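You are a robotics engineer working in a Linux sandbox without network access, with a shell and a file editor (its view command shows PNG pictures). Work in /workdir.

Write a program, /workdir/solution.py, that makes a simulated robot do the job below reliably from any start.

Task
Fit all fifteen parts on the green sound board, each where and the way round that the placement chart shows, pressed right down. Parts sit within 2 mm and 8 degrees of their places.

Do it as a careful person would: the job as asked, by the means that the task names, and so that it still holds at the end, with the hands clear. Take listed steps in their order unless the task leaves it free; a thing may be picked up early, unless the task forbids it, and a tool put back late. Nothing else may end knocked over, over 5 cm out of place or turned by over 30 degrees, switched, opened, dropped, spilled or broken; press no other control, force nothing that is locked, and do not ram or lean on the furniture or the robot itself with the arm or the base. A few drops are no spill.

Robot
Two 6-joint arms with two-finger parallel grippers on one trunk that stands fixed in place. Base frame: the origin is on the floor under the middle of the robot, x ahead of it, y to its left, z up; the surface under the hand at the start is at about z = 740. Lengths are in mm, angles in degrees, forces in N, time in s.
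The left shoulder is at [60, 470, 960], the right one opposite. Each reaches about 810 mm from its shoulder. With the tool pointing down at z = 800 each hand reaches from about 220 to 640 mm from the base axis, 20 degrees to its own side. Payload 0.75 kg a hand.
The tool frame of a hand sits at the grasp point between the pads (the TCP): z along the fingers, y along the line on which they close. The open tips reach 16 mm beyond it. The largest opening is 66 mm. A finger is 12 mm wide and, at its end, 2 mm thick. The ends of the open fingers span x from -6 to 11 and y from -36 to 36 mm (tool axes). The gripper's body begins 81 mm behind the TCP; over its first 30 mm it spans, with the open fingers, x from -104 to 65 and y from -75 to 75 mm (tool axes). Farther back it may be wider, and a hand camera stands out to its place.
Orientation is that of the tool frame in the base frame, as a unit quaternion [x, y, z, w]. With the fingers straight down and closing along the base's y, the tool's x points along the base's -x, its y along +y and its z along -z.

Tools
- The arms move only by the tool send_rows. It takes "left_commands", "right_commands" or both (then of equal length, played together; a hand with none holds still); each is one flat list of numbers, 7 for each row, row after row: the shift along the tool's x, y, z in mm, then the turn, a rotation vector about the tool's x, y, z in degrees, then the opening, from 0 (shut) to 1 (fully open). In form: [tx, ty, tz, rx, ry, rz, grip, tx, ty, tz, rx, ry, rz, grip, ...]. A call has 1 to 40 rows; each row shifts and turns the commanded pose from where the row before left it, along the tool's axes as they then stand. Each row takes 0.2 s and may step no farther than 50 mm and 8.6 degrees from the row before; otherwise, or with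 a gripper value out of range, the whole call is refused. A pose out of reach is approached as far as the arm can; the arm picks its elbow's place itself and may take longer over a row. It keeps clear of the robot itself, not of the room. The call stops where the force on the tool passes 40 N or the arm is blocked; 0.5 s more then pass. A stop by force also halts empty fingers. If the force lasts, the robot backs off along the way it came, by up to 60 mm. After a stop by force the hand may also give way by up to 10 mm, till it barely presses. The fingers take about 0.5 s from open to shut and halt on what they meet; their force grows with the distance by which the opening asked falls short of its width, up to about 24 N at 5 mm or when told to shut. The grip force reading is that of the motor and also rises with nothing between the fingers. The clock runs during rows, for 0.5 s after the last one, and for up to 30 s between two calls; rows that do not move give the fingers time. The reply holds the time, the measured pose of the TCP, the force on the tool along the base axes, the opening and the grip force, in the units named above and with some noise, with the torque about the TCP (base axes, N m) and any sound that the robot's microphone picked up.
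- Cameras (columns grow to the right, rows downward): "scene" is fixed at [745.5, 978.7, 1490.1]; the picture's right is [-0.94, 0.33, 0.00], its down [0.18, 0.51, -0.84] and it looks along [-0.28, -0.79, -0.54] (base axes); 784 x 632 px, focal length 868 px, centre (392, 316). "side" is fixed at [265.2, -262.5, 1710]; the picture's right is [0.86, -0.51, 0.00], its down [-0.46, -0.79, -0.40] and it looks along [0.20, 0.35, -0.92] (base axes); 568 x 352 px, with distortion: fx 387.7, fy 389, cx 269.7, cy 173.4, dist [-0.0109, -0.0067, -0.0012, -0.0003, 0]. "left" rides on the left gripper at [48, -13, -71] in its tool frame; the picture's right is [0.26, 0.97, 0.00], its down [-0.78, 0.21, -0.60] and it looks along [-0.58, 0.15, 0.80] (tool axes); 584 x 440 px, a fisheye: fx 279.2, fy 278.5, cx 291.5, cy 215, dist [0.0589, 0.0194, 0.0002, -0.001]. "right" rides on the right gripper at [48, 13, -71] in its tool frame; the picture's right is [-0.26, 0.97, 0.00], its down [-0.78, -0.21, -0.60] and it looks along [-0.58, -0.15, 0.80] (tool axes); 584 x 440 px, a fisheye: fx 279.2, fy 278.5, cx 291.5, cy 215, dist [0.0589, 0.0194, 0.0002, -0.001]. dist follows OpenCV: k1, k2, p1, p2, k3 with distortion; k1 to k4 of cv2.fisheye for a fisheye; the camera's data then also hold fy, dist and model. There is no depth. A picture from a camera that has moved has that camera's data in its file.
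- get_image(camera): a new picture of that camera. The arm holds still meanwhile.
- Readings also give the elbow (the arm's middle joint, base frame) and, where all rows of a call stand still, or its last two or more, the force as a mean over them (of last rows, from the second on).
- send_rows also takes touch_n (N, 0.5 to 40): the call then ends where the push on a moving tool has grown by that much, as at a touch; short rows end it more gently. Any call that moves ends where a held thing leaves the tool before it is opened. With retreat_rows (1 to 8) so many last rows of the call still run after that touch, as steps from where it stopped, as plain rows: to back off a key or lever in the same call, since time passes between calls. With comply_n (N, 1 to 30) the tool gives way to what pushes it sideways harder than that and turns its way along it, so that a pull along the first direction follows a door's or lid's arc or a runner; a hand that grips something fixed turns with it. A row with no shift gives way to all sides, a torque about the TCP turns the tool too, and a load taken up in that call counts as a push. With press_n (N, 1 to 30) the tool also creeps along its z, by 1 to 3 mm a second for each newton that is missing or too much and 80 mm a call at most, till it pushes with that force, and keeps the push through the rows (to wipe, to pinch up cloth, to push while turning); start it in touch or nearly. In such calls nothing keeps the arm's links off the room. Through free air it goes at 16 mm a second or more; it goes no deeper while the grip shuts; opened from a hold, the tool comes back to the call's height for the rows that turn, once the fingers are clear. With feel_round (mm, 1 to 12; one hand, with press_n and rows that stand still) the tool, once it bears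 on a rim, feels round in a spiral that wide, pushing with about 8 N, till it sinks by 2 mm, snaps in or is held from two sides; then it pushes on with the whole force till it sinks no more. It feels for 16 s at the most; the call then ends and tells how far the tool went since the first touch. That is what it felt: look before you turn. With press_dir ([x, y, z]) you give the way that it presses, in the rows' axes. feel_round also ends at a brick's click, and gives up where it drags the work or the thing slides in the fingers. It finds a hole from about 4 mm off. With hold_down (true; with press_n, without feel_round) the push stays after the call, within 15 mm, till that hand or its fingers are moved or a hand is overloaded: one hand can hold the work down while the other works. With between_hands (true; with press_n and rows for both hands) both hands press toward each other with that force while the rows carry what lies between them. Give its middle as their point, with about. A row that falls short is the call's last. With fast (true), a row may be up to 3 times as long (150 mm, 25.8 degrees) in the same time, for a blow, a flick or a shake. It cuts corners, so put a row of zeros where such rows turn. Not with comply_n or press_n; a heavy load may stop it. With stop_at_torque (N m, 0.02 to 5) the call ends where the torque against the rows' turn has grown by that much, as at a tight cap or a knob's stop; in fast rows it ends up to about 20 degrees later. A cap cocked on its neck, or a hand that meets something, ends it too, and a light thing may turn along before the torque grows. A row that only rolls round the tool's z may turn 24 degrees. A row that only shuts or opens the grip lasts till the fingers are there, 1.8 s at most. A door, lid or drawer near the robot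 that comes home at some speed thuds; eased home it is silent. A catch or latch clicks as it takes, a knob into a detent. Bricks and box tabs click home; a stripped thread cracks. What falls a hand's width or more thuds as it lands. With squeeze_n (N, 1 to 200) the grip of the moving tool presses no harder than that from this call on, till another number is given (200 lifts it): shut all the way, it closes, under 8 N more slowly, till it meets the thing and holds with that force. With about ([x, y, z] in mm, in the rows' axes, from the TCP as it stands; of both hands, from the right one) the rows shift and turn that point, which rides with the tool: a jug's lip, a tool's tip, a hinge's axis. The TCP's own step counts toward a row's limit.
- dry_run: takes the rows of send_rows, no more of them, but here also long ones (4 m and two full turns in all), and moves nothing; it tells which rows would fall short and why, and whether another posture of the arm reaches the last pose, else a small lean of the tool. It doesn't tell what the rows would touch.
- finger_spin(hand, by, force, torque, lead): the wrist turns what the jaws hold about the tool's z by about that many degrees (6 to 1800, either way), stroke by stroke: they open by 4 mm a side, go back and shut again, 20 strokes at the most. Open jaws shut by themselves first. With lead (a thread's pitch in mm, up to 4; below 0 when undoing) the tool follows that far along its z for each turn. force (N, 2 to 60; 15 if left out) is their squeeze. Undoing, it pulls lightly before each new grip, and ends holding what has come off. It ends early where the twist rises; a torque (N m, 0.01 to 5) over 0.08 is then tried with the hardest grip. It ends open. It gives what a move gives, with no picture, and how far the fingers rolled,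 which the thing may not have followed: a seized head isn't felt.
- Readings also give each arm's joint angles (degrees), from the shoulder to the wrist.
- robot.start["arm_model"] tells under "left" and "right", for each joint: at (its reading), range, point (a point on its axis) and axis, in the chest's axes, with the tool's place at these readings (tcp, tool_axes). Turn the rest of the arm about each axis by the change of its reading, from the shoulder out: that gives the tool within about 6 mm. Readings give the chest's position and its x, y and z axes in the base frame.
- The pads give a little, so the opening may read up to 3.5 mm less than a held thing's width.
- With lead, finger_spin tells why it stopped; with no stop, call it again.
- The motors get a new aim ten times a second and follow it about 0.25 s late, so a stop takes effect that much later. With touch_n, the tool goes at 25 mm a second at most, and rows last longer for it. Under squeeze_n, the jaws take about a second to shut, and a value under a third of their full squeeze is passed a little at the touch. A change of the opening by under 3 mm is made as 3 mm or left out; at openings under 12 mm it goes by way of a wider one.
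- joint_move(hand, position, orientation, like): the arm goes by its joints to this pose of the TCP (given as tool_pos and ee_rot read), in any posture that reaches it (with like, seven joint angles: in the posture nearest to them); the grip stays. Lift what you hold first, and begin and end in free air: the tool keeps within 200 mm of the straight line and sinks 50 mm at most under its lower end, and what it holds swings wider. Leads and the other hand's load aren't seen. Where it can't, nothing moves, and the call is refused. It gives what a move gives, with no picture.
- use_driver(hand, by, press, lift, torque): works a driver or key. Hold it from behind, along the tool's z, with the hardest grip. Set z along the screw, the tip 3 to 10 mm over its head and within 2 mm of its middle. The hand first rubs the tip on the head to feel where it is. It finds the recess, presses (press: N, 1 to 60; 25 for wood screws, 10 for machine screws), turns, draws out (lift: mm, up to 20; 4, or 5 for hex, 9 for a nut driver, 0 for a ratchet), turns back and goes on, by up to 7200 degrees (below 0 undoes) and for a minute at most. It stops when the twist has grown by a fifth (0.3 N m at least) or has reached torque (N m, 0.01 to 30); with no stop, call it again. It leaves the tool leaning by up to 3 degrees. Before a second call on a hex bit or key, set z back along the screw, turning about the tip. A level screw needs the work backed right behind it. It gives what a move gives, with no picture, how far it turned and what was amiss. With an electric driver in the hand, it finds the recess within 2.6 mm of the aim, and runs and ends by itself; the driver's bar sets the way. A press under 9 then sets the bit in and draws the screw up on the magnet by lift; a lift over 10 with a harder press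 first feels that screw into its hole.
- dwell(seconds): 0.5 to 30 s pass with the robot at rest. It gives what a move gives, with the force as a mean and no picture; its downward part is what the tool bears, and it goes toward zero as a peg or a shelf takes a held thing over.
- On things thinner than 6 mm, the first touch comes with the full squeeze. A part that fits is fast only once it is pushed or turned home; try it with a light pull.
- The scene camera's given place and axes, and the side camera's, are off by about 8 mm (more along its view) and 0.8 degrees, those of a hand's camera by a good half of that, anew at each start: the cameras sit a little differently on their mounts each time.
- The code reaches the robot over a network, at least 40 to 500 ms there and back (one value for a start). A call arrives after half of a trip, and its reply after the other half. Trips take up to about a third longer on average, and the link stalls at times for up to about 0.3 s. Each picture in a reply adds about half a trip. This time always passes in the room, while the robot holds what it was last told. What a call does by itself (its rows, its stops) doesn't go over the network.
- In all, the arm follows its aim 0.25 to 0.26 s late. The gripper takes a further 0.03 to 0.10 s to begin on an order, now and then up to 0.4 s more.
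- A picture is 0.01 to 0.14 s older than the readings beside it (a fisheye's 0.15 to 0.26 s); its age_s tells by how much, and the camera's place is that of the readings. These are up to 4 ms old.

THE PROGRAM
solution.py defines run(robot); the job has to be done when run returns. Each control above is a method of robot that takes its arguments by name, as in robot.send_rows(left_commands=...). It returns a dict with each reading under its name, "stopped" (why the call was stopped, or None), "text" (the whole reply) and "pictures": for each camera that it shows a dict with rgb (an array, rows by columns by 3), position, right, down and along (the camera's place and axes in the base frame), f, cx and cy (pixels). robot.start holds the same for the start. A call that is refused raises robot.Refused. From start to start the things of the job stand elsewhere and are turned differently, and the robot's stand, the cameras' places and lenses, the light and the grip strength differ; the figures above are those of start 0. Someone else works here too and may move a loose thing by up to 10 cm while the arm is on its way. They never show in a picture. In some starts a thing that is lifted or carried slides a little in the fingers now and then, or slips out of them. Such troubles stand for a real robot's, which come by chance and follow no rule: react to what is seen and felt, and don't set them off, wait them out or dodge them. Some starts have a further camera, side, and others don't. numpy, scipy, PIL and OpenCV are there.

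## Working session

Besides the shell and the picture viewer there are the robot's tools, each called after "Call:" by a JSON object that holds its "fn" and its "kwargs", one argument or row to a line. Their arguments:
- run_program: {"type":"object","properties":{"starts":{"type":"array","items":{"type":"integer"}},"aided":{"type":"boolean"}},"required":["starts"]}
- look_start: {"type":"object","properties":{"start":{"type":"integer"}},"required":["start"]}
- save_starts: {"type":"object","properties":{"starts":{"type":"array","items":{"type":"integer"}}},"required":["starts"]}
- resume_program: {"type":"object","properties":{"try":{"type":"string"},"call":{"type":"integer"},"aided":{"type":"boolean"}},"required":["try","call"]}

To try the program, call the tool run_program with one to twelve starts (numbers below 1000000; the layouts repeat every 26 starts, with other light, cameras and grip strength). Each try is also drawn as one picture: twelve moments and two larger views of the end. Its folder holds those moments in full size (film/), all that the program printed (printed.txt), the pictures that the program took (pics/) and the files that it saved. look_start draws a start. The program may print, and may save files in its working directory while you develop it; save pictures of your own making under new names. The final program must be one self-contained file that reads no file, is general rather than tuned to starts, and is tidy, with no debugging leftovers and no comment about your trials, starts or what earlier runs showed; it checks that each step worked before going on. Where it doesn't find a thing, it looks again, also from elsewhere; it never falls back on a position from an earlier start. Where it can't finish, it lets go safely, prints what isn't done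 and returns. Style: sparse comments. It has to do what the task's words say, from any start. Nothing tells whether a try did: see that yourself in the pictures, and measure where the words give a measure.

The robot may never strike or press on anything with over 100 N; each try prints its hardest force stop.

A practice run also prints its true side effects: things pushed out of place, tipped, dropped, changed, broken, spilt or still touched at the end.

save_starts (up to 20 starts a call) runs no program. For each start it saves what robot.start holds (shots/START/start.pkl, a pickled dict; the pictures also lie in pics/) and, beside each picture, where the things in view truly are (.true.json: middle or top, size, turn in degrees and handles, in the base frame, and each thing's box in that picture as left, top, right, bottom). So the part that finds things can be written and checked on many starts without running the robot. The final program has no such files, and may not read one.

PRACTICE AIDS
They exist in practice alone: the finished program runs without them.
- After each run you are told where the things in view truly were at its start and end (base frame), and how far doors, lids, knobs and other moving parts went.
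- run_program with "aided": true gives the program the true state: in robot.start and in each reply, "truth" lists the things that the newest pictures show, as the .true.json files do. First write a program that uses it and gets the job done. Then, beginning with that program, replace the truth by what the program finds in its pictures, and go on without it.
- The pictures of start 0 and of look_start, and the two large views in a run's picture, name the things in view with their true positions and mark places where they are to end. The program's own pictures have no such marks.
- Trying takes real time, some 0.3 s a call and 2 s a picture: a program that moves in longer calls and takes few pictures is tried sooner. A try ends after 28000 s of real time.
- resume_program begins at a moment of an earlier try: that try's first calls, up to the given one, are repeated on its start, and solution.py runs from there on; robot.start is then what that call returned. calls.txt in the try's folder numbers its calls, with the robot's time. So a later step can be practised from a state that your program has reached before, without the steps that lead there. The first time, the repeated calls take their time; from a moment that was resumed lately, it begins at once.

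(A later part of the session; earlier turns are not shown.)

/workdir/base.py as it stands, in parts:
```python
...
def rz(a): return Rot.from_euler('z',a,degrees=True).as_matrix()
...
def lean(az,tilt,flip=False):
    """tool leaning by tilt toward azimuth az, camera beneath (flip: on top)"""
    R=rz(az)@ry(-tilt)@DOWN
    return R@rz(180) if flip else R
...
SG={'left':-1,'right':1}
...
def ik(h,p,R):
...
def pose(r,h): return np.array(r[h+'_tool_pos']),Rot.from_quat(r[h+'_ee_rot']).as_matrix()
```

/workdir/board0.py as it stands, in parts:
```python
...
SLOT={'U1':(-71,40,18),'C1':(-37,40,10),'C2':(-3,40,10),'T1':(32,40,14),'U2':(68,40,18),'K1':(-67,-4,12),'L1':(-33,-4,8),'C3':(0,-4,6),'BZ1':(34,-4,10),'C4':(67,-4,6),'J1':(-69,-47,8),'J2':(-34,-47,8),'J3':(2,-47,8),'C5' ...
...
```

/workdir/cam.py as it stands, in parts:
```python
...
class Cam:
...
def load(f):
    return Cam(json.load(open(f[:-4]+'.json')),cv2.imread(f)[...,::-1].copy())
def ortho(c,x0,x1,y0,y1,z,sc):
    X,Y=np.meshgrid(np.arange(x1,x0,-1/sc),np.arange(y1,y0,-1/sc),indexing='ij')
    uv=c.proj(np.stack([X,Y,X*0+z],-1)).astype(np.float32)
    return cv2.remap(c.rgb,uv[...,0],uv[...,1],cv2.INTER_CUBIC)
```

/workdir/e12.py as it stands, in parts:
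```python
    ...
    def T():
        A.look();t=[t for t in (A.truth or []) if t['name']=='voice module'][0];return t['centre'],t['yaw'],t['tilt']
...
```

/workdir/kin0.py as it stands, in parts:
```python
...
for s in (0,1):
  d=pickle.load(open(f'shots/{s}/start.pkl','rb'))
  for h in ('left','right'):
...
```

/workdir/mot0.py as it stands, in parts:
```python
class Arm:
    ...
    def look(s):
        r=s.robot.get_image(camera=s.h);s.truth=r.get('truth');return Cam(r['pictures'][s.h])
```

```bash
cd /workdir; cat > /tmp/a.py <<'E'
import sys; sys.path.insert(0,'/workdir')
from base import *
from board0 import SLOT
def ok(h,p,R):
    q=ik(h,p,R)
    return q is not None and q[1]<67 and q[3]>17 and abs(q[5])>10 and q[5]<120
for (bx,by,yaw) in ((522,-20,0),(572,-20,0),(522,-120,0),(572,-120,0),(522,-220,0),(590,-155,-13)):
    print('board',bx,by,yaw)
    B=rz(yaw-90)
    for k,(x,y,_) in SLOT.items():
        if k not in ('U1','C1','C2','T1','U2','K1','C3','C4','J1','J3','VR1'): continue
        p=np.array([bx,by,778])+B@[x,y,0]
        s=k.ljust(4)
        for h in ('left','right'):
            for az in (0,90,-90,45,-45):
                if h=='left' and az==45 or h=='right' and az==-45: continue
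                ls=[l for l in range(0,66,5) if ok(h,p,lean(az+yaw,l))]
                s+=f' {h[0]}{az}:'+(f'{ls[0]}-{ls[-1]}' if ls else '-').ljust(6)
        print(s)
E
python /tmp/a.py
```

```text
board 522 -20 0
U1   l0:25-65  l90:-      l-90:35-60  l-45:20-65  r0:-      r90:-      r-90:-      r45:50-65 
C1   l0:45-60  l90:-      l-90:-      l-45:25-65  r0:-      r90:-      r-90:-      r45:35-65 
C2   l0:-      l90:-      l-90:-      l-45:35-65  r0:45-60  r90:-      r-90:-      r45:25-65 
T1   l0:-      l90:-      l-90:-      l-45:50-50  r0:25-65  r90:35-60  r-90:-      r45:20-65 
U2   l0:-      l90:-      l-90:-      l-45:-      r0:15-65  r90:20-65  r-90:-      r45:15-65 
K1   l0:15-65  l90:-      l-90:15-65  l-45:10-65  r0:-      r90:-      r-90:-      r45:35-65 
C3   l0:-      l90:-      l-90:40-65  l-45:25-65  r0:25-65  r90:25-65  r-90:-      r45:15-65 
C4   l0:-      l90:-      l-90:-      l-45:45-65  r0:5-65   r90:5-65   r-90:-      r45:5-65  
J1   l0:0-65   l90:0-0    l-90:0-65   l-45:0-65   r0:-      r90:30-65  r-90:-      r45:25-65 
J3   l0:30-65  l90:-      l-90:20-65  l-45:15-65  r0:10-65  r90:10-65  r-90:-      r45:5-65  
VR1  l0:-      l90:-      l-90:-      l-45:35-65  r0:0-65   r90:0-65   r-90:0-10   r45:0-65  
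board 572 -20 0
U1   l0:-      l90:-      l-90:-      l-45:35-65  r0:-      r90:-      r-90:-      r45:-     
C1   l0:-      l90:-      l-90:-      l-45:45-65  r0:-      r90:-      r-90:-      r45:-     
C2   l0:-      l90:-      l-90:-      l-45:-      r0:-      r90:-      r-90:-      r45:45-65 
T1   l0:-      l90:-      l-90:-      l-45:-      r0:-      r90:-      r-90:-      r45:35-65 
U2   l0:-      l90:-      l-90:-      l-45:-      r0:35-65  r90:-      r-90:-      r45:25-65 
K1   l0:30-65  l90:-      l-90:45-50  l-45:20-65  r0:-      r90:-      r-90:-      r45:50-50 
C3   l0:-      l90:-      l-90:-      l-45:40-65  r0:45-60  r90:-      r-90:-      r45:30-65 
C4   l0:-      l90:-      l-90:-      l-45:-      r0:20-65  r90:25-65  r-90:-      r45:15-65 
J1   l0:15-65  l90:-      l-90:15-65  l-45:10-65  r0:-      r90:-      r-90:-      r45:35-65 
J3   l0:-      l90:-      l-90:50-55  l-45:25-65  r0:25-65  r90:25-65  r-90:-      r45:15-65 
VR1  l0:-      l90:-      l-90:-      l-45:-      r0:5-65   r90:5-65   r-90:-      r45:5-65  
board 522 -120 0
U1   l0:-      l90:-      l-90:-      l-45:45-65  r0:30-65  r90:35-60  r-90:-      r45:20-65 
C1   l0:-      l90:-      l-90:-      l-45:-      r0:15-65  r90:25-65  r-90:-      r45:15-65 
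C2   l0:-      l90:-      l-90:-      l-45:-      r0:10-65  r90:10-65  r-90:-      r45:10-65 
T1   l0:-      l90:-      l-90:-      l-45:-      r0:0-65   r90:0-65   r-90:0-0    r45:0-65  
U2   l0:-      l90:-      l-90:-      l-45:-      r0:0-65   r90:0-65   r-90:0-10   r45:0-65  
K1   l0:-      l90:-      l-90:-      l-45:35-65  r0:10-65  r90:15-65  r-90:-      r45:10-65 
C3   l0:-      l90:-      l-90:-      l-45:-      r0:0-65   r90:0-65   r-90:0-5    r45:0-65  
C4   l0:-      l90:-      l-90:-      l-45:-      r0:0-65   r90:0-65   r-90:0-25   r45:0-65  
J1   l0:-      l90:-      l-90:35-65  l-45:25-65  r0:0-65   r90:0-65   r-90:0-0    r45:0-65  
J3   l0:-      l90:-      l-90:-      l-45:50-65  r0:0-65   r90:0-65   r-90:0-20   r45:0-65  
VR1  l0:-      l90:-      l-90:-      l-45:-      r0:0-65   r90:0-65   r-90:0-35   r45:0-65  
board 572 -120 0
U1   l0:-      l90:-      l-90:-      l-45:-      r0:-      r90:-      r-90:-      r45:35-65 
C1   l0:-      l90:-      l-90:-      l-45:-      r0:35-65  r90:-      r-90:-      r45:25-65 
C2   l0:-      l90:-      l-90:-      l-45:-      r0:25-65  r90:-      r-90:-      r45:20-65 
T1   l0:-      l90:-      l-90:-      l-45:-      r0:15-65  r90:35-45  r-90:-      r45:15-65 
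U2   l0:-      l90:-      l-90:-      l-45:-      r0:10-65  r90:20-55  r-90:-      r45:10-65 
K1   l0:-      l90:-      l-90:-      l-45:-      r0:30-65  r90:40-55  r-90:-      r45:20-65 
C3   l0:-      l90:-      l-90:-      l-45:-      r0:10-65  r90:15-65  r-90:-      r45:10-65 
C4   l0:-      l90:-      l-90:-      l-45:-      r0:0-65   r90:0-65   r-90:0-5    r45:0-65  
J1   l0:-      l90:-      l-90:-      l-45:35-65  r0:15-65  r90:15-65  r-90:-      r45:10-65 
J3   l0:-      l90:-      l-90:-      l-45:-      r0:0-65   r90:0-65   r-90:0-5    r45:0-65  
VR1  l0:-      l90:-      l-90:-      l-45:-      r0:0-65   r90:0-65   r-90:0-20   r45:0-65  
board 522 -220 0
U1   l0:-      l90:-      l-90:-      l-45:-      r0:0-65   r90:0-65   r-90:0-0    r45:0-65  
C1   l0:-      l90:-      l-90:-      l-45:-      r0:0-65   r90:0-65   r-90:0-5    r45:0-65  
C2   l0:-      l90:-      l-90:-      l-45:-      r0:0-65   r90:0-65   r-90:0-15   r45:0-65  
T1   l0:-      l90:-      l-90:-      l-45:-      r0:0-65   r90:0-65   r-90:0-25   r45:0-65  
U2   l0:-      l90:-      l-90:-      l-45:-      r0:0-65   r90:0-65   r-90:0-35   r45:0-65  
K1   l0:-      l90:-      l-90:-      l-45:-      r0:0-65   r90:0-65   r-90:0-15   r45:0-65  
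C3   l0:-      l90:-      l-90:-      l-45:-      r0:0-65   r90:0-65   r-90:0-35   r45:0-65  
C4   l0:-      l90:-      l-90:-      l-45:-      r0:0-65   r90:0-65   r-90:0-50   r45:0-65  
J1   l0:-      l90:-      l-90:-      l-45:-      r0:0-65   r90:0-65   r-90:0-30   r45:0-65  
J3   l0:-      l90:-      l-90:-      l-45:-      r0:0-65   r90:0-65   r-90:0-45   r45:0-65  
VR1  l0:-      l90:-      l-90:-      l-45:-      r0:0-65   r90:0-65   r-90:0-60   r45:0-65  
board 590 -155 -13
U1   l0:-      l90:-      l-90:-      l-45:-      r0:-      r90:-      r-90:-      r45:35-65 
C1   l0:-      l90:-      l-90:-      l-45:-      r0:40-60  r90:-      r-90:-      r45:25-65 
C2   l0:-      l90:-      l-90:-      l-45:-      r0:25-65  r90:30-65  r-90:-      r45:20-65 
T1   l0:-      l90:-      l-90:-      l-45:-      r0:15-65  r90:15-65  r-90:-      r45:10-65 
U2   l0:-      l90:-      l-90:-      l-45:-      r0:5-65   r90:5-65   r-90:-      r45:5-65  
K1   l0:-      l90:-      l-90:-      l-45:-      r0:40-60  r90:35-65  r-90:-      r45:20-65 
C3   l0:-      l90:-      l-90:-      l-45:-      r0:10-65  r90:10-65  r-90:-      r45:10-65 
C4   l0:-      l90:-      l-90:-      l-45:-      r0:0-65   r90:0-65   r-90:0-10   r45:0-65  
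J1   l0:-      l90:-      l-90:-      l-45:-      r0:25-65  r90:20-65  r-90:-      r45:15-65 
J3   l0:-      l90:-      l-90:-      l-45:-      r0:0-65   r90:0-65   r-90:0-5    r45:0-65  
VR1  l0:-      l90:-      l-90:-      l-45:-      r0:0-65   r90:0-65   r-90:0-20   r45:0-65  
```

```bash
cd /workdir; cat > /tmp/a.py <<'E'
import sys; sys.path.insert(0,'/workdir')
from cam import *
import pickle
ims=[]
for s in (2,5,8,11,13,22,24,21):
    S=pickle.load(open(f'shots/{s}/start.pkl','rb'))
    c=Cam(S['pictures']['scene']);o=ortho(c,200,800,-650,550,745,.62)
    cv2.putText(o,str(s),(5,15),0,.5,(255,255,0),1);ims.append(o)
    print(s,list(S['pictures']),c.p,S['left_tool_pos'],S['right_tool_pos'],S['chest position'])
cv2.imwrite('/tmp/m.png',np.vstack([np.hstack(ims[i:i+2]) for i in range(0,8,2)])[...,::-1])
E
python /tmp/a.py
```

```text
2 ['scene', 'right', 'left', 'side'] [ 715.9  566.8 1476.6] [351.3, 226.1, 1032.7] [278.8, -74.9, 1073.8] [-0.0, 0.0, 960.1]
5 ['scene', 'right', 'left', 'side'] [ 126.1  895.8 1600.1] [314.9, 160.6, 1058.6] [274.4, -89.1, 1067.7] [0.0, -0.1, 960.2]
8 ['scene', 'right', 'left', 'side'] [  -7.2  950.  1505.8] [396.0, 218.6, 988.2] [334.6, -111.0, 1015.1] [0.0, 0.1, 960.0]
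11 ['scene', 'right', 'left', 'side'] [ 820.2  442.8 1432.7] [339.9, 93.9, 1001.5] [379.4, -297.8, 984.7] [0.0, -0.0, 960.1]
13 ['scene', 'right', 'left', 'side'] [ 690.   611.  1483.1] [366.2, 252.1, 1046.0] [346.0, -66.0, 993.0] [-0.1, -0.1, 960.0]
22 ['scene', 'right', 'left', 'side'] [ 626.9  284.6 1599.7] [347.3, 57.1, 1012.0] [415.3, -248.2, 1001.2] [0.0, -0.2, 959.9]
24 ['scene', 'right', 'left', 'side'] [ 675.7  501.  1416.6] [325.6, 137.6, 1050.8] [325.9, -134.9, 1021.9] [0.3, 0.0, 960.0]
21 ['scene', 'right', 'left', 'side'] [  48.4  420.  1569.6] [369.9, 193.4, 1022.1] [337.2, -102.0, 1001.3] [0.0, 0.0, 960.1]
```

View /tmp/m.png

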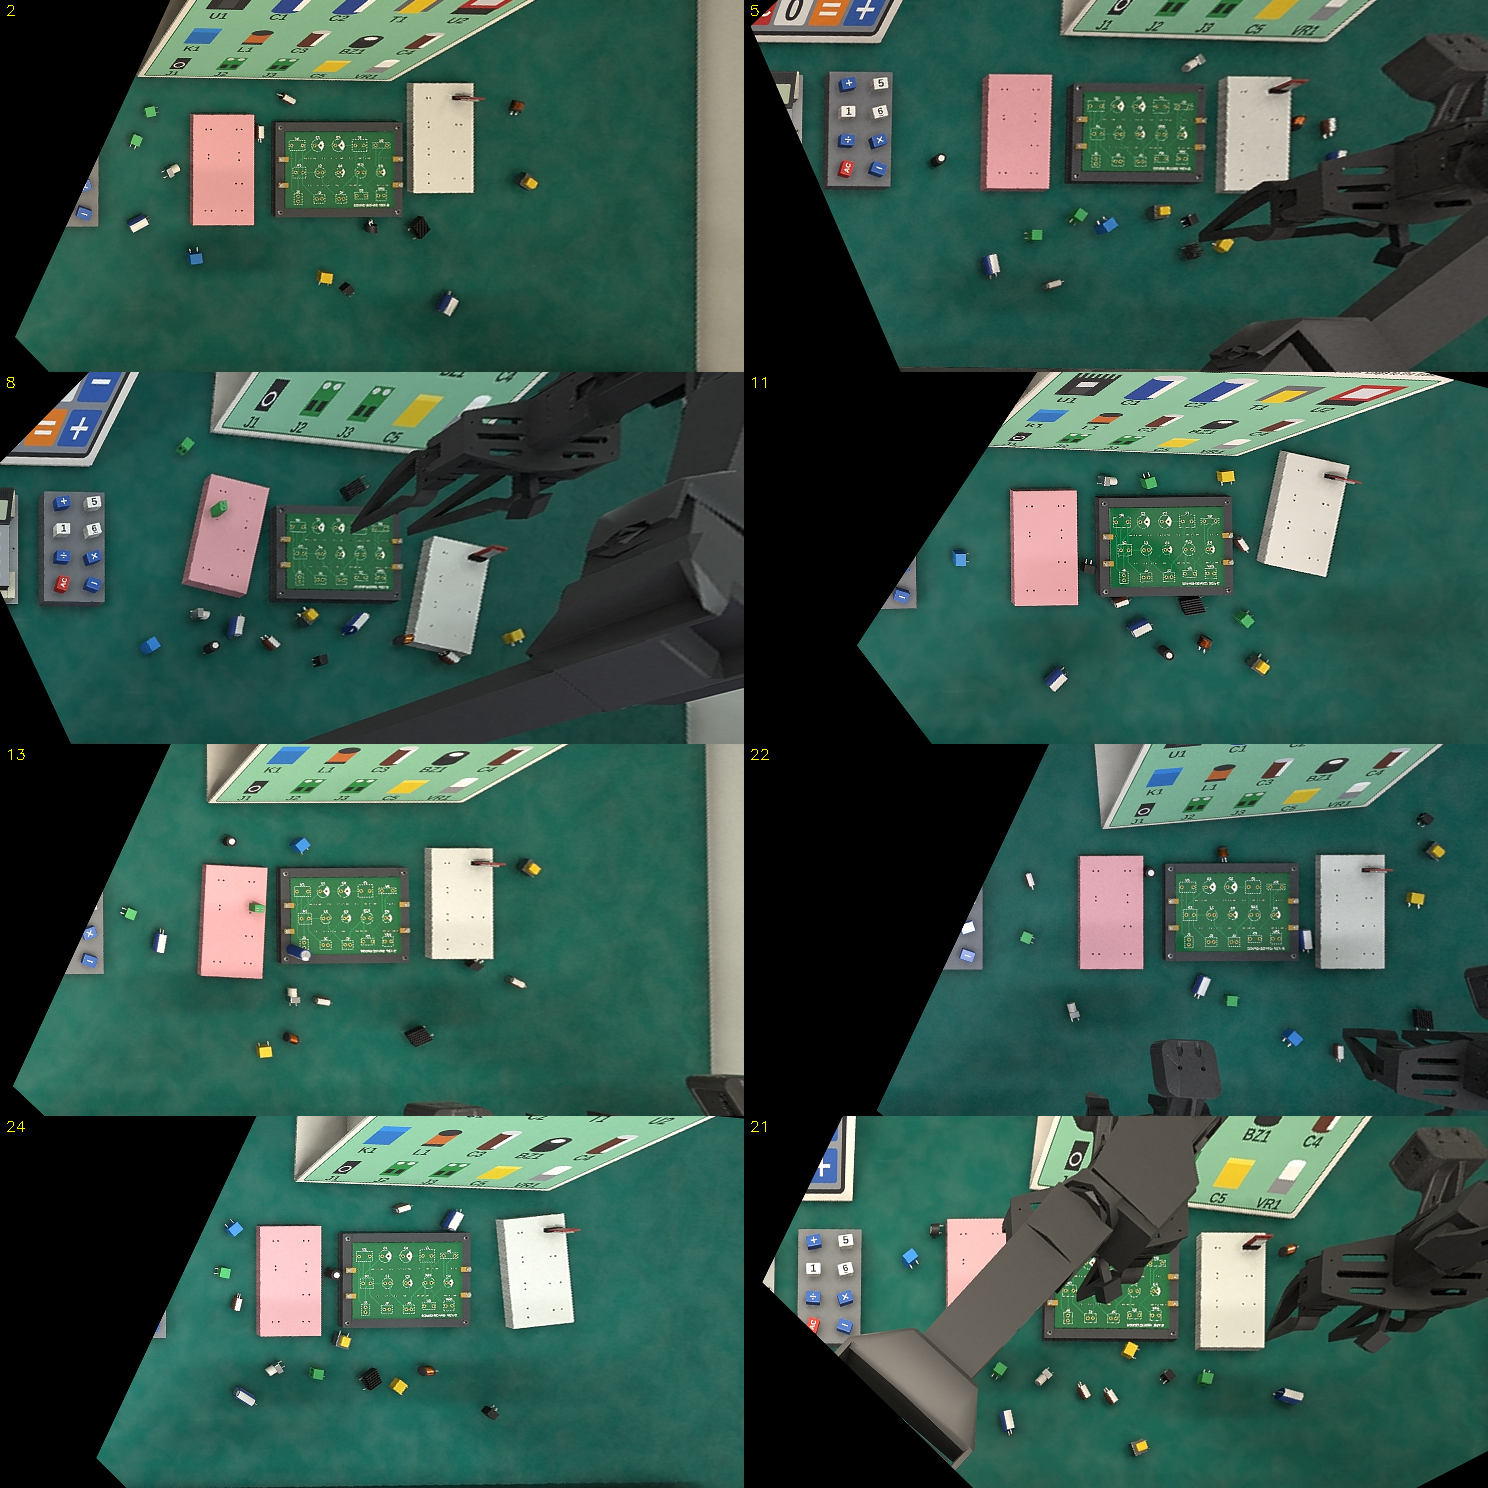

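```bash
cd /workdir; cat shots/0/pics/000_right.json; echo; cat > /tmp/a.py <<'E'
import sys; sys.path.insert(0,'/workdir')
from cam import *
from base import *
np.set_printoptions(precision=3,suppress=True,linewidth=200)
for s in range(0,12):
    S=pickle.load(open(f'shots/{s}/start.pkl','rb'))
    for h in ('left','right'):
        d=S['pictures'][h];c=Cam(d);p,R=pose(S,h)
        print(s,h,(R.T@(c.p-p)).round(1),R.T@c.R[:,2],R.T@c.R[:,0],round(c.fx),round(c.cx),round(c.cy),c.rgb.shape,c.model)
print({k:v for k,v in d.items() if k!='rgb'})
print(S['arm_model']['right'])
E
python /tmp/a.py
```

```text
{"position": [241.6, -2.2, 1146.2], "right": [0.2507, 0.968, -0.0078], "down": [0.7785, -0.1968, 0.5959], "along": [0.5754, -0.1555, -0.8029], "f": 279.2, "cx": 291.5, "cy": 215.0, "fy": 278.5, "dist": [0.0589, 0.0194, 0.0002, -0.001], "model": "fisheye", "age_s": 0.171}
0 left [ 46.9 -12.4 -71.2] [-0.578  0.155  0.802] [ 0.258  0.966 -0.001] 279 292 215 (440, 584, 3) fisheye
0 right [ 47.   12.7 -70.9] [-0.578 -0.153  0.802] [-0.257  0.967 -0.001] 279 292 215 (440, 584, 3) fisheye
1 left [ 48.8 -12.8 -71. ] [-0.576  0.153  0.803] [ 0.256  0.967 -0.   ] 279 292 215 (440, 584, 3) fisheye
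1 right [ 48.6  13.1 -70.9] [-0.577 -0.153  0.802] [-0.257  0.966 -0.001] 279 292 215 (440, 584, 3) fisheye
2 left [ 48.3 -13.4 -71.4] [-0.577  0.151  0.802] [ 0.253  0.967 -0.   ] 279 292 215 (440, 584, 3) fisheye
2 right [ 48.3  12.  -70.9] [-0.576 -0.154  0.803] [-0.258  0.966 -0.   ] 279 292 215 (440, 584, 3) fisheye
3 left [ 48.2 -11.9 -71.2] [-0.576  0.152  0.803] [ 0.255  0.967 -0.001] 279 292 215 (440, 584, 3) fisheye
3 right [ 48.   13.7 -70.9] [-0.576 -0.154  0.803] [-0.257  0.966  0.001] 279 292 215 (440, 584, 3) fisheye
4 left [ 47.1 -12.3 -71.6] [-0.575  0.154  0.803] [ 0.255  0.967 -0.002] 279 292 215 (440, 584, 3) fisheye
4 right [ 47.   13.  -70.8] [-0.577 -0.152  0.802] [-0.257  0.966 -0.002] 279 292 215 (440, 584, 3) fisheye
5 left [ 47.  -13.1 -71. ] [-0.576  0.153  0.803] [0.257 0.966 0.   ] 279 292 215 (440, 584, 3) fisheye
5 right [ 47.1  12.5 -71. ] [-0.575 -0.153  0.803] [-0.256  0.967  0.001] 279 292 215 (440, 584, 3) fisheye
6 left [ 47.6 -13.4 -71.1] [-0.576  0.152  0.803] [ 0.256  0.967 -0.   ] 279 292 215 (440, 584, 3) fisheye
6 right [ 47.7  12.2 -70.9] [-0.576 -0.153  0.803] [-0.256  0.967  0.   ] 279 292 215 (440, 584, 3) fisheye
7 left [ 48.7 -12.4 -71.2] [-0.576  0.155  0.802] [ 0.259  0.966 -0.   ] 279 292 215 (440, 584, 3) fisheye
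7 right [ 48.7  13.2 -71.3] [-0.578 -0.152  0.801] [-0.254  0.967  0.001] 279 292 215 (440, 584, 3) fisheye
8 left [ 48.5 -13.1 -71.1] [-0.577  0.153  0.802] [ 0.256  0.967 -0.   ] 279 292 215 (440, 584, 3) fisheye
8 right [ 48.7  12.6 -71. ] [-0.577 -0.155  0.802] [-0.257  0.966  0.002] 279 292 215 (440, 584, 3) fisheye
9 left [ 47.6 -13.2 -71.2] [-0.578  0.152  0.802] [0.255 0.967 0.   ] 279 292 215 (440, 584, 3) fisheye
9 right [ 47.7  11.9 -71.1] [-0.576 -0.152  0.803] [-0.256  0.967 -0.   ] 279 292 215 (440, 584, 3) fisheye
10 left [ 47.7 -13.4 -71.2] [-0.577  0.155  0.802] [ 0.256  0.967 -0.003] 279 292 215 (440, 584, 3) fisheye
10 right [ 47.7  11.6 -71.1] [-0.577 -0.151  0.803] [-0.256  0.967 -0.003] 279 292 215 (440, 584, 3) fisheye
11 left [ 48.3 -12.5 -71.3] [-0.575  0.154  0.803] [ 0.258  0.966 -0.   ] 279 292 215 (440, 584, 3) fisheye
11 right [ 48.5  13.4 -71. ] [-0.577 -0.154  0.802] [-0.255  0.967  0.003] 279 292 215 (440, 584, 3) fisheye
{'position': array([ 331.6, -284.2, 1056.1]), 'right': array([ 0.251,  0.968, -0.011]), 'down': array([ 0.783, -0.196,  0.59 ]), 'along': array([ 0.569, -0.157, -0.807]), 'f': 279.2, 'cx': 291.5, 'cy': 215.0, 'fy': 278.5, 'dist': array([ 0.059,  0.019,  0.   , -0.001]), 'model': 'fisheye', 'age_s': 0.242}
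{'at': [28.36, 2.79, 0.0, 101.18, -0.09, 76.82, 28.13], 'range': [[-175.0, 175.0], [-104.0, 70.0], [0.0, 0.0], [2.0, 178.0], [-175.0, 175.0], [-105.0, 126.0], [-175.0, 175.0]], 'point': [[60.0, -470.0, -48.0], [60.0, -470.0, 0.0], [60.0, -470.0, 0.0], [125.2, -434.8, 296.8], [296.0, -342.6, 248.5], [381.4, -296.5, 224.3], [380.2, -297.3, 119.6]], 'axis': [[0.0, 0.0, 1.0], [-0.475, 0.88, 0.0], [0.0, 0.0, 0.0], [-0.475, 0.88, 0.0], [0.854, 0.461, -0.2413], [-0.4753, 0.8798, -0.0015], [-0.0114, -0.0079, -0.9999]], 'slides': [False, False, False, False, False, False, False], 'tcp': [379.2, -298.1, 24.6], 'tool_axes': [[-0.9999, -0.0035, 0.0107], [-0.0036, 1.0, -0.0078], [-0.0106, -0.0079, -0.9999]]}
```

```bash
cd /workdir; cat > /tmp/a.py <<'E'
import sys; sys.path.insert(0,'/workdir')
from cam import *
from base import *
np.set_printoptions(precision=3,suppress=True,linewidth=200)
L=pickle.load(open('runs/006_start0/log.pkl','rb'))
print(type(L),len(L),type(L[0]),L[0].keys() if isinstance(L[0],dict) else [type(x) for x in L[0]])
E
python /tmp/a.py; grep -n "log" e2.py e3.py | head
```

```text
<class 'list'> 50 <class 'tuple'> [<class 'str'>, <class 'dict'>, <class 'dict'>]
e2.py:2:    log=[]
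e2.py:13:        r=robot.get_image(camera=c); log.append((tag,last['r'],r)); return r
e2.py:34:    pickle.dump(log,open('log.pkl','wb'))
```

```bash
cd /workdir; cat > /tmp/a.py <<'E'
import sys; sys.path.insert(0,'/workdir')
from cam import *
from base import *
np.set_printoptions(precision=3,suppress=True,linewidth=200)
L=pickle.load(open('runs/006_start0/log.pkl','rb'))
for tag,r,im in L[::4]:
    for h,d in im['pictures'].items():
        if h not in('left','right'):continue
        c=Cam(d);p,R=pose(r,h);o=c.p-p-R@[48,13*SG[h],-71]
        print(tag[:12].ljust(12),h,(R.T@(c.p-p)).round(1),o.round(1),R.T@c.R[:,2],R.T@c.R[:,0],d['age_s'])
E
python /tmp/a.py
```

```text
grip         left [ 48.5 -14.1 -70.7] [1.1 0.2 0.4] [-0.577  0.153  0.803] [ 0.255  0.967 -0.001] 0.206
board        right [ 49.   12.7 -70.1] [ 1.3  0.3 -0.1] [-0.577 -0.152  0.803] [-0.255  0.967 -0.   ] 0.171
board        right [ 48.5  13.5 -70.3] [ 0.9  0.3 -0.1] [-0.577 -0.153  0.802] [-0.256  0.967  0.001] 0.181
relay        right [ 48.1  13.6 -70.9] [ 0.6  0.1 -0. ] [-0.576 -0.153  0.803] [-0.255  0.967  0.002] 0.189
terminal blo right [ 47.5  12.  -70.5] [ 1.3 -0.1 -0. ] [-0.577 -0.151  0.803] [-0.254  0.967 -0.001] 0.169
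choke coil   right [ 48.9  12.3 -70.4] [1.1 0.6 0.1] [-0.576 -0.152  0.803] [-0.255  0.967  0.   ] 0.178
audio transf right [ 47.9  12.2 -70.2] [ 1.1  0.1 -0.2] [-0.577 -0.154  0.802] [-0.256  0.967  0.001] 0.185
small capaci right [ 48.5  13.6 -70.8] [ 0.8 -0.   0.2] [-0.577 -0.153  0.802] [-0.255  0.967  0.   ] 0.169
voice module right [ 47.1  12.6 -70.4] [1.1 0.1 0.1] [-0.576 -0.153  0.803] [-0.254  0.967  0.001] 0.161
amplifier mo right [ 47.9  14.  -70.8] [ 1.   0.1 -0.2] [-0.577 -0.152  0.803] [-0.255  0.967 -0.001] 0.183
buzzer       left [ 47.2 -11.9 -70.7] [1.2 0.7 0.3] [-0.578  0.153  0.801] [0.256 0.967 0.001] 0.218
small capaci left [ 48.7 -13.9 -70.9] [ 1.1 -0.   0.4] [-0.577  0.153  0.802] [0.257 0.966 0.001] 0.213
large capaci left [ 48.6 -13.4 -70.8] [0.6 0.4 0.2] [-0.576  0.154  0.803] [ 0.258  0.966 -0.   ] 0.202
```

```bash
mkdir -p /workdir/src && cd /workdir/src && cat > a_geom.py <<'E'
"""Fit the fifteen parts on the green sound board."""
import copy
import itertools

import cv2
import numpy as np
from scipy.optimize import least_squares
from scipy.spatial.transform import Rotation

TABLE = 740.0
BOARD_TOP = 754.0
PIN = 7.0
X, Y, Z = np.eye(3)
SIDE = {"left": -1, "right": 1}
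norm = np.linalg.norm


def rx(a):
    c, s = np.cos(np.radians(a)), np.sin(np.radians(a))
    return np.array([[1, 0, 0], [0, c, -s], [0, s, c]])


def ry(a):
    c, s = np.cos(np.radians(a)), np.sin(np.radians(a))
    return np.array([[c, 0, s], [0, 1, 0], [-s, 0, c]])


def rz(a):
    c, s = np.cos(np.radians(a)), np.sin(np.radians(a))
    return np.array([[c, -s, 0], [s, c, 0], [0, 0, 1]])


def turn(vector):
    return cv2.Rodrigues(np.radians(np.asarray(vector, float)))[0]


def turn_of(R):
    return np.degrees(Rotation.from_matrix(R).as_rotvec())


def frame(p=(0, 0, 0), R=np.eye(3)):
    T = np.eye(4)
    T[:3, :3], T[:3, 3] = R, p
    return T


def inverse(T):
    return frame(-T[:3, :3].T @ T[:3, 3], T[:3, :3].T)


def apply(T, points):
    return np.asarray(points, float) @ T[:3, :3].T + T[:3, 3]


def shifted(T, d):
    return frame(T[:3, 3] + d, T[:3, :3])


def nudged(T, x):
    """T shifted by x[:3] and turned about its own origin by x[3:], in the outer frame's axes."""
    return frame(T[:3, 3] + x[:3], turn(x[3:]) @ T[:3, :3])


def gap(A, B):
    return np.r_[A[:3, 3] - B[:3, 3], turn_of(A[:3, :3] @ B[:3, :3].T)]


def heading(v):
    return np.degrees(np.arctan2(v[1], v[0]))


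def wrap(a):
    return (a + 180) % 360 - 180


def leaning(azimuth, lean, camera_up=False):
    """Tool axes that point down and lean toward the azimuth, the camera beneath or on top."""
    return rz(azimuth) @ ry(180 - lean) @ rz(180 * camera_up)


# ---------------------------------------------------------------- kinematics

UPPER_ARM = np.array([59.55, 0, 300])
FOREARM, HAND = 300.0, 199.7
LOW = np.array([-175, -104, 2, -175, -105, -175.0])
HIGH = np.array([175, 70, 178, 175, 126, 175.0])


def shoulder(hand):
    return np.array([60, -470 * SIDE[hand], 960.0])


def chain(hand, q):
    """Tool frame, and a point and the axis of each joint."""
    s = SIDE[hand]
    R1 = rz(s * q[0])
    R2 = R1 @ ry(q[1])
    R3 = R1 @ ry(q[1] + q[2])
    R4 = R3 @ rz(s * q[3])
    R5 = R4 @ ry(q[4])
    base = shoulder(hand)
    elbow = base + R2 @ UPPER_ARM
    wrist = elbow + R3[:, 2] * FOREARM
    T = frame(wrist + R5[:, 2] * HAND, R5 @ rz(s * q[5]))
    points = np.array([base, base, elbow, wrist, wrist, wrist])
    axes = np.array([s * Z, R1[:, 1], R1[:, 1], s * R3[:, 2], R4[:, 1], s * R5[:, 2]])
    return T, points, axes


def fk(hand, q):
    return chain(hand, q)[0]


def ik(hand, T):
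    """Joint angles with the elbow up and the wrist bent down; None when too far."""
    s = SIDE[hand]
    w = T[:3, 3] - T[:3, 2] * HAND - shoulder(hand)
    upper, offset = norm(UPPER_ARM), np.arctan2(UPPER_ARM[0], UPPER_ARM[2])
    c = (w @ w - upper ** 2 - FOREARM ** 2) / (2 * upper * FOREARM)
    if abs(c) > 1:
        return None
    bend = np.arccos(c)
    q2 = np.arctan2(np.hypot(w[0], w[1]), w[2]) - offset
    q2 -= np.arctan2(FOREARM * np.sin(bend), upper + FOREARM * np.cos(bend))
    q1, q2, q3 = heading(w), np.degrees(q2), np.degrees(bend + offset)
    M = (rz(q1) @ ry(q2 + q3)).T @ T[:3, :3]
    q5 = np.degrees(np.arccos(np.clip(M[2, 2], -1, 1)))
    return np.array([s * q1, q2, q3, s * heading(M[:, 2]), q5, s * heading([-M[2, 0], M[2, 1]])])


def jacobian(hand, q):
    """Tool shift per radian of each joint, in metres."""
    T, points, axes = chain(hand, q)
    return np.cross(axes, T[:3, 3] - points).T / 1000


# ---------------------------------------------------------------- cameras

class View:
    """A picture with the lens and the frame (right, down, along) of its camera."""

    def __init__(self, d):
        u, _, v = np.linalg.svd(np.array([d["right"], d["down"], d["along"]], float).T)
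        self.T = frame(d["position"], u @ v)
        self.f = np.array([d["f"], d.get("fy", d["f"])], float)
        self.c = np.array([d["cx"], d["cy"]], float)
        self.k = np.array(d.get("dist", [0] * 5), float)
        self.fisheye = d.get("model") == "fisheye"
        self.rgb = np.asarray(d["rgb"])
        self.free = np.ones(self.rgb.shape[:2], np.uint8)

    def at(self, T):
        other = copy.copy(self)
        other.T = T
        return other

    def project(self, points):
        c = (np.asarray(points, float) - self.T[:3, 3]) @ self.T[:3, :3]
        k = self.k
        if self.fisheye:
            r = np.hypot(c[..., 0], c[..., 1]) + 1e-9
            t = np.arctan2(r, c[..., 2])
            t2 = np.minimum(t * t, 2.5)
            g = t * (1 + t2 * (k[0] + t2 * (k[1] + t2 * (k[2] + t2 * k[3])))) / r
        else:
            z = np.maximum(c[..., 2], 1e-3)
            r2 = np.minimum((c[..., 0] ** 2 + c[..., 1] ** 2) / z ** 2, 1.5)
            g = (1 + r2 * (k[0] + r2 * k[1])) / z
        return c[..., :2] * g[..., None] * self.f + self.c

    def rays(self, pixels):
        xy = (np.asarray(pixels, float) - self.c) / self.f
        r = norm(xy, axis=-1, keepdims=True) + 1e-9
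        t, k = r, self.k
        for _ in range(8):
            t2 = t * t
            t = r / (1 + t2 * (k[0] + t2 * (k[1] + self.fisheye * t2 * (k[2] + t2 * k[3]))))
        t = t if self.fisheye else np.arctan(t)
        return np.concatenate([xy / r * np.sin(t), np.cos(t)], -1) @ self.T[:3, :3].T

    def on_level(self, pixels, z):
        d = self.rays(pixels)
        return self.T[:3, 3] + d * ((z - self.T[2, 3]) / d[..., 2:])

    def sample(self, points, image=None):
        uv = self.project(points).astype(np.float32)
        return cv2.remap(self.rgb if image is None else image, uv[..., 0], uv[..., 1], cv2.INTER_LINEAR)


def grid(x0, x1, y0, y1, step, z=0.0):
    """Points of a level plane, indexed [x, y]."""
    xs, ys = np.meshgrid(np.arange(x0, x1 + step / 2, step), np.arange(y0, y1 + step / 2, step), indexing="ij")
    return np.stack([xs, ys, np.full_like(xs, z, dtype=float)], -1)
E
cat > /tmp/a.py <<'E'
import sys,pickle,time; exec(open('/workdir/src/a_geom.py').read())
np.set_printoptions(precision=2,suppress=True,linewidth=200)
def box_mask(n,sx,sy,yaw,step):
    g=(np.indices((n,n)).transpose(1,2,0)-(n-1)/2)*step@rz(yaw)[:2,:2]
    return ((abs(g[...,0])<sx/2)&(abs(g[...,1])<sy/2)).astype(np.float32)
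def spot_board(view,x0=300,x1=800,y0=-500,y1=400):
    step=3;n=81
    P=grid(x0-120,x1+120,y0-120,y1+120,step,BOARD_TOP)
    im=view.sample(P,cv2.blur(view.rgb,(2,2))).astype(np.float32)
    r,g,b=im.transpose(2,0,1)
    f1=np.clip((g-b)/(g+10),0,.4);f2=np.clip((g-r)/(g+10),0,.4)
    best=(0,)
    for yaw in range(-30,31,3):
        a,m,o=[box_mask(n,124+e,180+e,yaw,step) for e in (0,27,50)]
        inner,rim,out=a/a.sum(),(m-a)/(m-a).sum(),(o-m)/(o-m).sum()
        s=cv2.matchTemplate(f1,inner-.5*rim-.5*out,cv2.TM_CCORR)+cv2.matchTemplate(f2,.5*inner+.5*out-rim,cv2.TM_CCORR)
        i=np.unravel_index(s.argmax(),s.shape)
        if s[i]>best[0]: best=(s[i],P[i[0]+n//2,i[1]+n//2],yaw)
    return best
for s in range(28):
    S=pickle.load(open(f'/workdir/shots/{s}/start.pkl','rb'))
    t=time.time()
    print(s,*['| %s %.2f %d %d %d'%(k[:2],b[0],b[1][0],b[1][1],b[2]) for k,d in S['pictures'].items() for b in [spot_board(View(d))]])
print(time.time()-t)
q=np.array([20,30,60,20,50,100.]);print(ik('left',fk('left',q)),ik('right',fk('right',q)))
E
python /tmp/a.py
```

```text
0 | sc 0.46 534 -35 0 | ri 0.42 537 -53 0 | le 0.40 516 -20 -3 | si 0.44 522 -14 0
1 | sc 0.49 513 -119 0 | ri 0.35 519 -116 0 | le 0.30 537 -47 3 | si 0.46 519 -119 0
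2 | sc 0.52 528 13 0 | ri 0.38 483 -41 3 | le 0.27 513 -68 3 | si 0.38 525 -20 0
3 | sc 0.52 522 -8 0 | ri 0.28 510 -14 3 | le 0.27 546 40 3 | si 0.47 513 -11 0
4 | sc 0.50 522 -119 0 | ri 0.48 522 -134 3 | le 0.15 519 -125 -3 | si 0.34 528 -113 0
5 | sc 0.47 582 -74 0 | ri 0.52 555 -77 0 | le 0.14 318 -218 3 | si 0.48 579 -65 0
6 | sc 0.37 522 -128 0 | ri 0.46 513 -140 0 | le 0.18 738 -2 3 | si 0.36 522 -122 0
7 | sc 0.51 513 -110 0 | ri 0.36 519 -110 0 | le 0.18 726 -2 -6 | si 0.31 525 -119 0
8 | sc 0.47 501 19 0 | ri 0.29 543 -14 3 | le 0.43 525 -8 0 | si 0.38 519 -23 0
9 | sc 0.44 582 -119 0 | ri 0.30 579 -137 0 | le 0.19 585 -77 3 | si 0.50 564 -116 0
10 | sc 0.46 504 -41 0 | ri 0.26 564 -29 0 | le 0.31 522 -14 0 | si 0.21 504 -17 0
11 | sc 0.49 525 -122 3 | ri 0.33 507 -119 6 | le 0.16 753 4 3 | si 0.48 510 -122 0
12 | sc 0.38 528 -32 0 | ri 0.33 510 -14 0 | le 0.25 507 -20 -6 | si 0.25 525 -26 0
13 | sc 0.53 525 4 0 | ri 0.44 519 -20 -3 | le 0.36 492 -17 0 | si 0.14 762 -86 -3
14 | sc 0.49 570 -20 0 | ri 0.47 558 -53 0 | le 0.15 573 -26 3 | si 0.47 570 -32 0
15 | sc 0.52 525 -17 0 | ri 0.35 546 -11 0 | le 0.18 798 79 3 | si 0.35 513 -20 3
16 | sc 0.51 504 -17 0 | ri 0.37 507 -17 -6 | le 0.34 513 -59 3 | si 0.21 534 -125 9
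17 | sc 0.55 522 -95 0 | ri 0.46 504 -89 -3 | le 0.14 336 -176 0 | si 0.41 522 -137 3
18 | sc 0.44 510 -17 3 | ri 0.20 510 -17 3 | le 0.22 516 -2 0 | si 0.42 528 -20 0
19 | sc 0.46 519 -131 3 | ri 0.47 501 -134 3 | le 0.24 498 -107 0 | si 0.27 513 -116 0
20 | sc 0.53 528 -128 0 | ri 0.36 516 -134 0 | le 0.18 534 -107 3 | si 0.22 516 -128 0
21 | sc 0.32 510 -41 0 | ri 0.31 507 -11 0 | le 0.30 510 -5 -3 | si 0.21 528 -14 0
22 | sc 0.45 531 -230 0 | ri 0.43 501 -224 3 | le 0.21 525 -212 3 | si 0.31 525 -221 0
23 | sc 0.24 519 -11 0 | ri 0.35 519 -44 3 | le 0.29 513 -11 0 | si 0.24 519 -20 0
24 | sc 0.53 537 -95 0 | ri 0.48 522 -122 3 | le 0.17 765 -26 -6 | si 0.31 510 -119 0
25 | sc 0.50 525 -32 0 | ri 0.28 537 -11 3 | le 0.35 522 -23 0 | si 0.43 531 -20 3
26 | sc 0.52 543 -2 0 | ri 0.46 537 -53 0 | le 0.49 501 1 -3 | si 0.43 510 -23 0
27 | sc 0.52 522 -104 0 | ri 0.23 519 -119 3 | le 0.30 534 -86 3 | si 0.46 522 -128 0
0.5741837024688721
[ 20.  30.  60.  20.  50. 100.] [ 20.  30.  60.  20.  50. 100.]
```

```bash
cd /workdir && cat > e13.py <<'E'
import pickle
def box_mask(n,sx,sy,yaw,step):
    g=(np.indices((n,n)).transpose(1,2,0)-(n-1)/2)*step@rz(yaw)[:2,:2]
    return ((abs(g[...,0])<sx/2)&(abs(g[...,1])<sy/2)).astype(np.float32)
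def spot_board(view,x0=300,x1=800,y0=-500,y1=400):
    step=3;n=81
    P=grid(x0-120,x1+120,y0-120,y1+120,step,BOARD_TOP)
    im=view.sample(P,cv2.blur(view.rgb,(2,2))).astype(np.float32)
    r,g,b=im.transpose(2,0,1)
    f1=np.clip((g-b)/(g+10),0,.4);f2=np.clip((g-r)/(g+10),0,.4)
    best=(0,)
    for yaw in range(-30,31,3):
        a,m,o=[box_mask(n,124+e,180+e,yaw,step) for e in (0,27,50)]
        inner,rim,out=a/a.sum(),(m-a)/(m-a).sum(),(o-m)/(o-m).sum()
        s=cv2.matchTemplate(f1,inner-.5*rim-.5*out,cv2.TM_CCORR)+cv2.matchTemplate(f2,.5*inner+.5*out-rim,cv2.TM_CCORR)
        i=np.unravel_index(s.argmax(),s.shape)
        if s[i]>best[0]: best=(s[i],P[i[0]+n//2,i[1]+n//2],yaw)
    return best
O=np.array([0,-.45,.1,0,0,0]);W=np.array([.15,.85,.3,.3,.28,.35])
def rpose(r,h): return frame(r[h+'_tool_pos'],Rotation.from_quat(r[h+'_ee_rot']).as_matrix())
def run(robot):
    bs=sorted([spot_board(View(d)) for d in robot.start['pictures'].values()],key=lambda b:-b[0])
    b=np.mean([x[1] for x in bs[:2]],0);print(b)
    C={h:ik(h,rpose(robot.start,h)) for h in SIDE};log=[('start',{k:v for k,v in robot.start.items() if k not in('pictures','truth')},{h:{k:v for k,v in robot.start['pictures'][h].items() if k!='rgb'} for h in SIDE})]
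    def go(h,t,g=1.):
        c=t+O+W*np.sign(t-C[h]);n=1
        while True:
            Ts=[fk(h,C[h]+(c-C[h])*k/n) for k in range(n+1)]
            rows=[np.r_[D[:3,3],turn_of(D[:3,:3]),g] for D in (inverse(a)@b for a,b in zip(Ts,Ts[1:]))]
            if max(max(norm(r[:3])/49,norm(r[3:6])/8.5) for r in rows)<1:break
            n+=1
        for i in range(0,n,40):
            r=robot.send_rows(**{h+'_commands':np.ravel(rows[i:i+40]).tolist()})
            if r['stopped']: print(r['stopped']);raise SystemExit
        C[h]=c;log.append(('move',h,t,c,r));return r
    park=np.array([0,-10,100,0,85,0.])
    go('left',park);go('right',park)
    rng=np.random.default_rng(3)
    for h in ('right','left'):
        qs=[]
        while len(qs)<22:
            flip=len(qs)>=11
            az=44*SIDE[h]+rng.uniform(-60,60);ln=rng.uniform(15,50)
            R=leaning(az,ln,flip)
            look=R@np.array([-.64,-.15*SIDE[h],.74]) if not flip else R@np.array([-.72,-.15*SIDE[h],.67])
            tg=b+np.r_[rng.uniform(-40,40),rng.uniform(-60,60),0]
            if not flip: look=R@np.array([-.3,-.15*SIDE[h],.94])
            cam=tg-look*rng.uniform(130,230)
            T=frame(cam-R@[48,13*SIDE[h],-71],R);q=ik(h,T)
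            if q is None or (q<LOW+4).any() or (q>HIGH-4).any() or q[4]<15 or q[2]<18 or T[2,3]<835 or T[0,3]>b[0]+70:continue
            qs.append(q)
        qs=sorted(qs[:11],key=lambda q:q[5])+sorted(qs[11:],key=lambda q:-q[5])
        for k,q in enumerate(qs):
            if abs(q-C[h]).max()>50:
                m=(q+C[h])/2;m[1]-=12;go(h,m)
            go(h,q)
            for rep in range(1+(k%4==0)):
                if rep:
                    s=np.sign(q-log[-3][2]) if log[-3][0]=='move' else np.ones(6)
                    go(h,q+s*[2,1.5,1.5,3,3,3]);go(h,q)
                robot.send_rows(**{h+'_commands':[0,0,0,0,0,0,1.]})
                log.append(('pic',h,robot.get_image(camera=h)['pictures'][h]))
        m=C[h].copy();m[1]-=15;go(h,m);go(h,park)
        pickle.dump((b,log),open('log.pkl','wb'))
E
cat src/a_geom.py e13.py > solution.py
```

```text
(no output)
```

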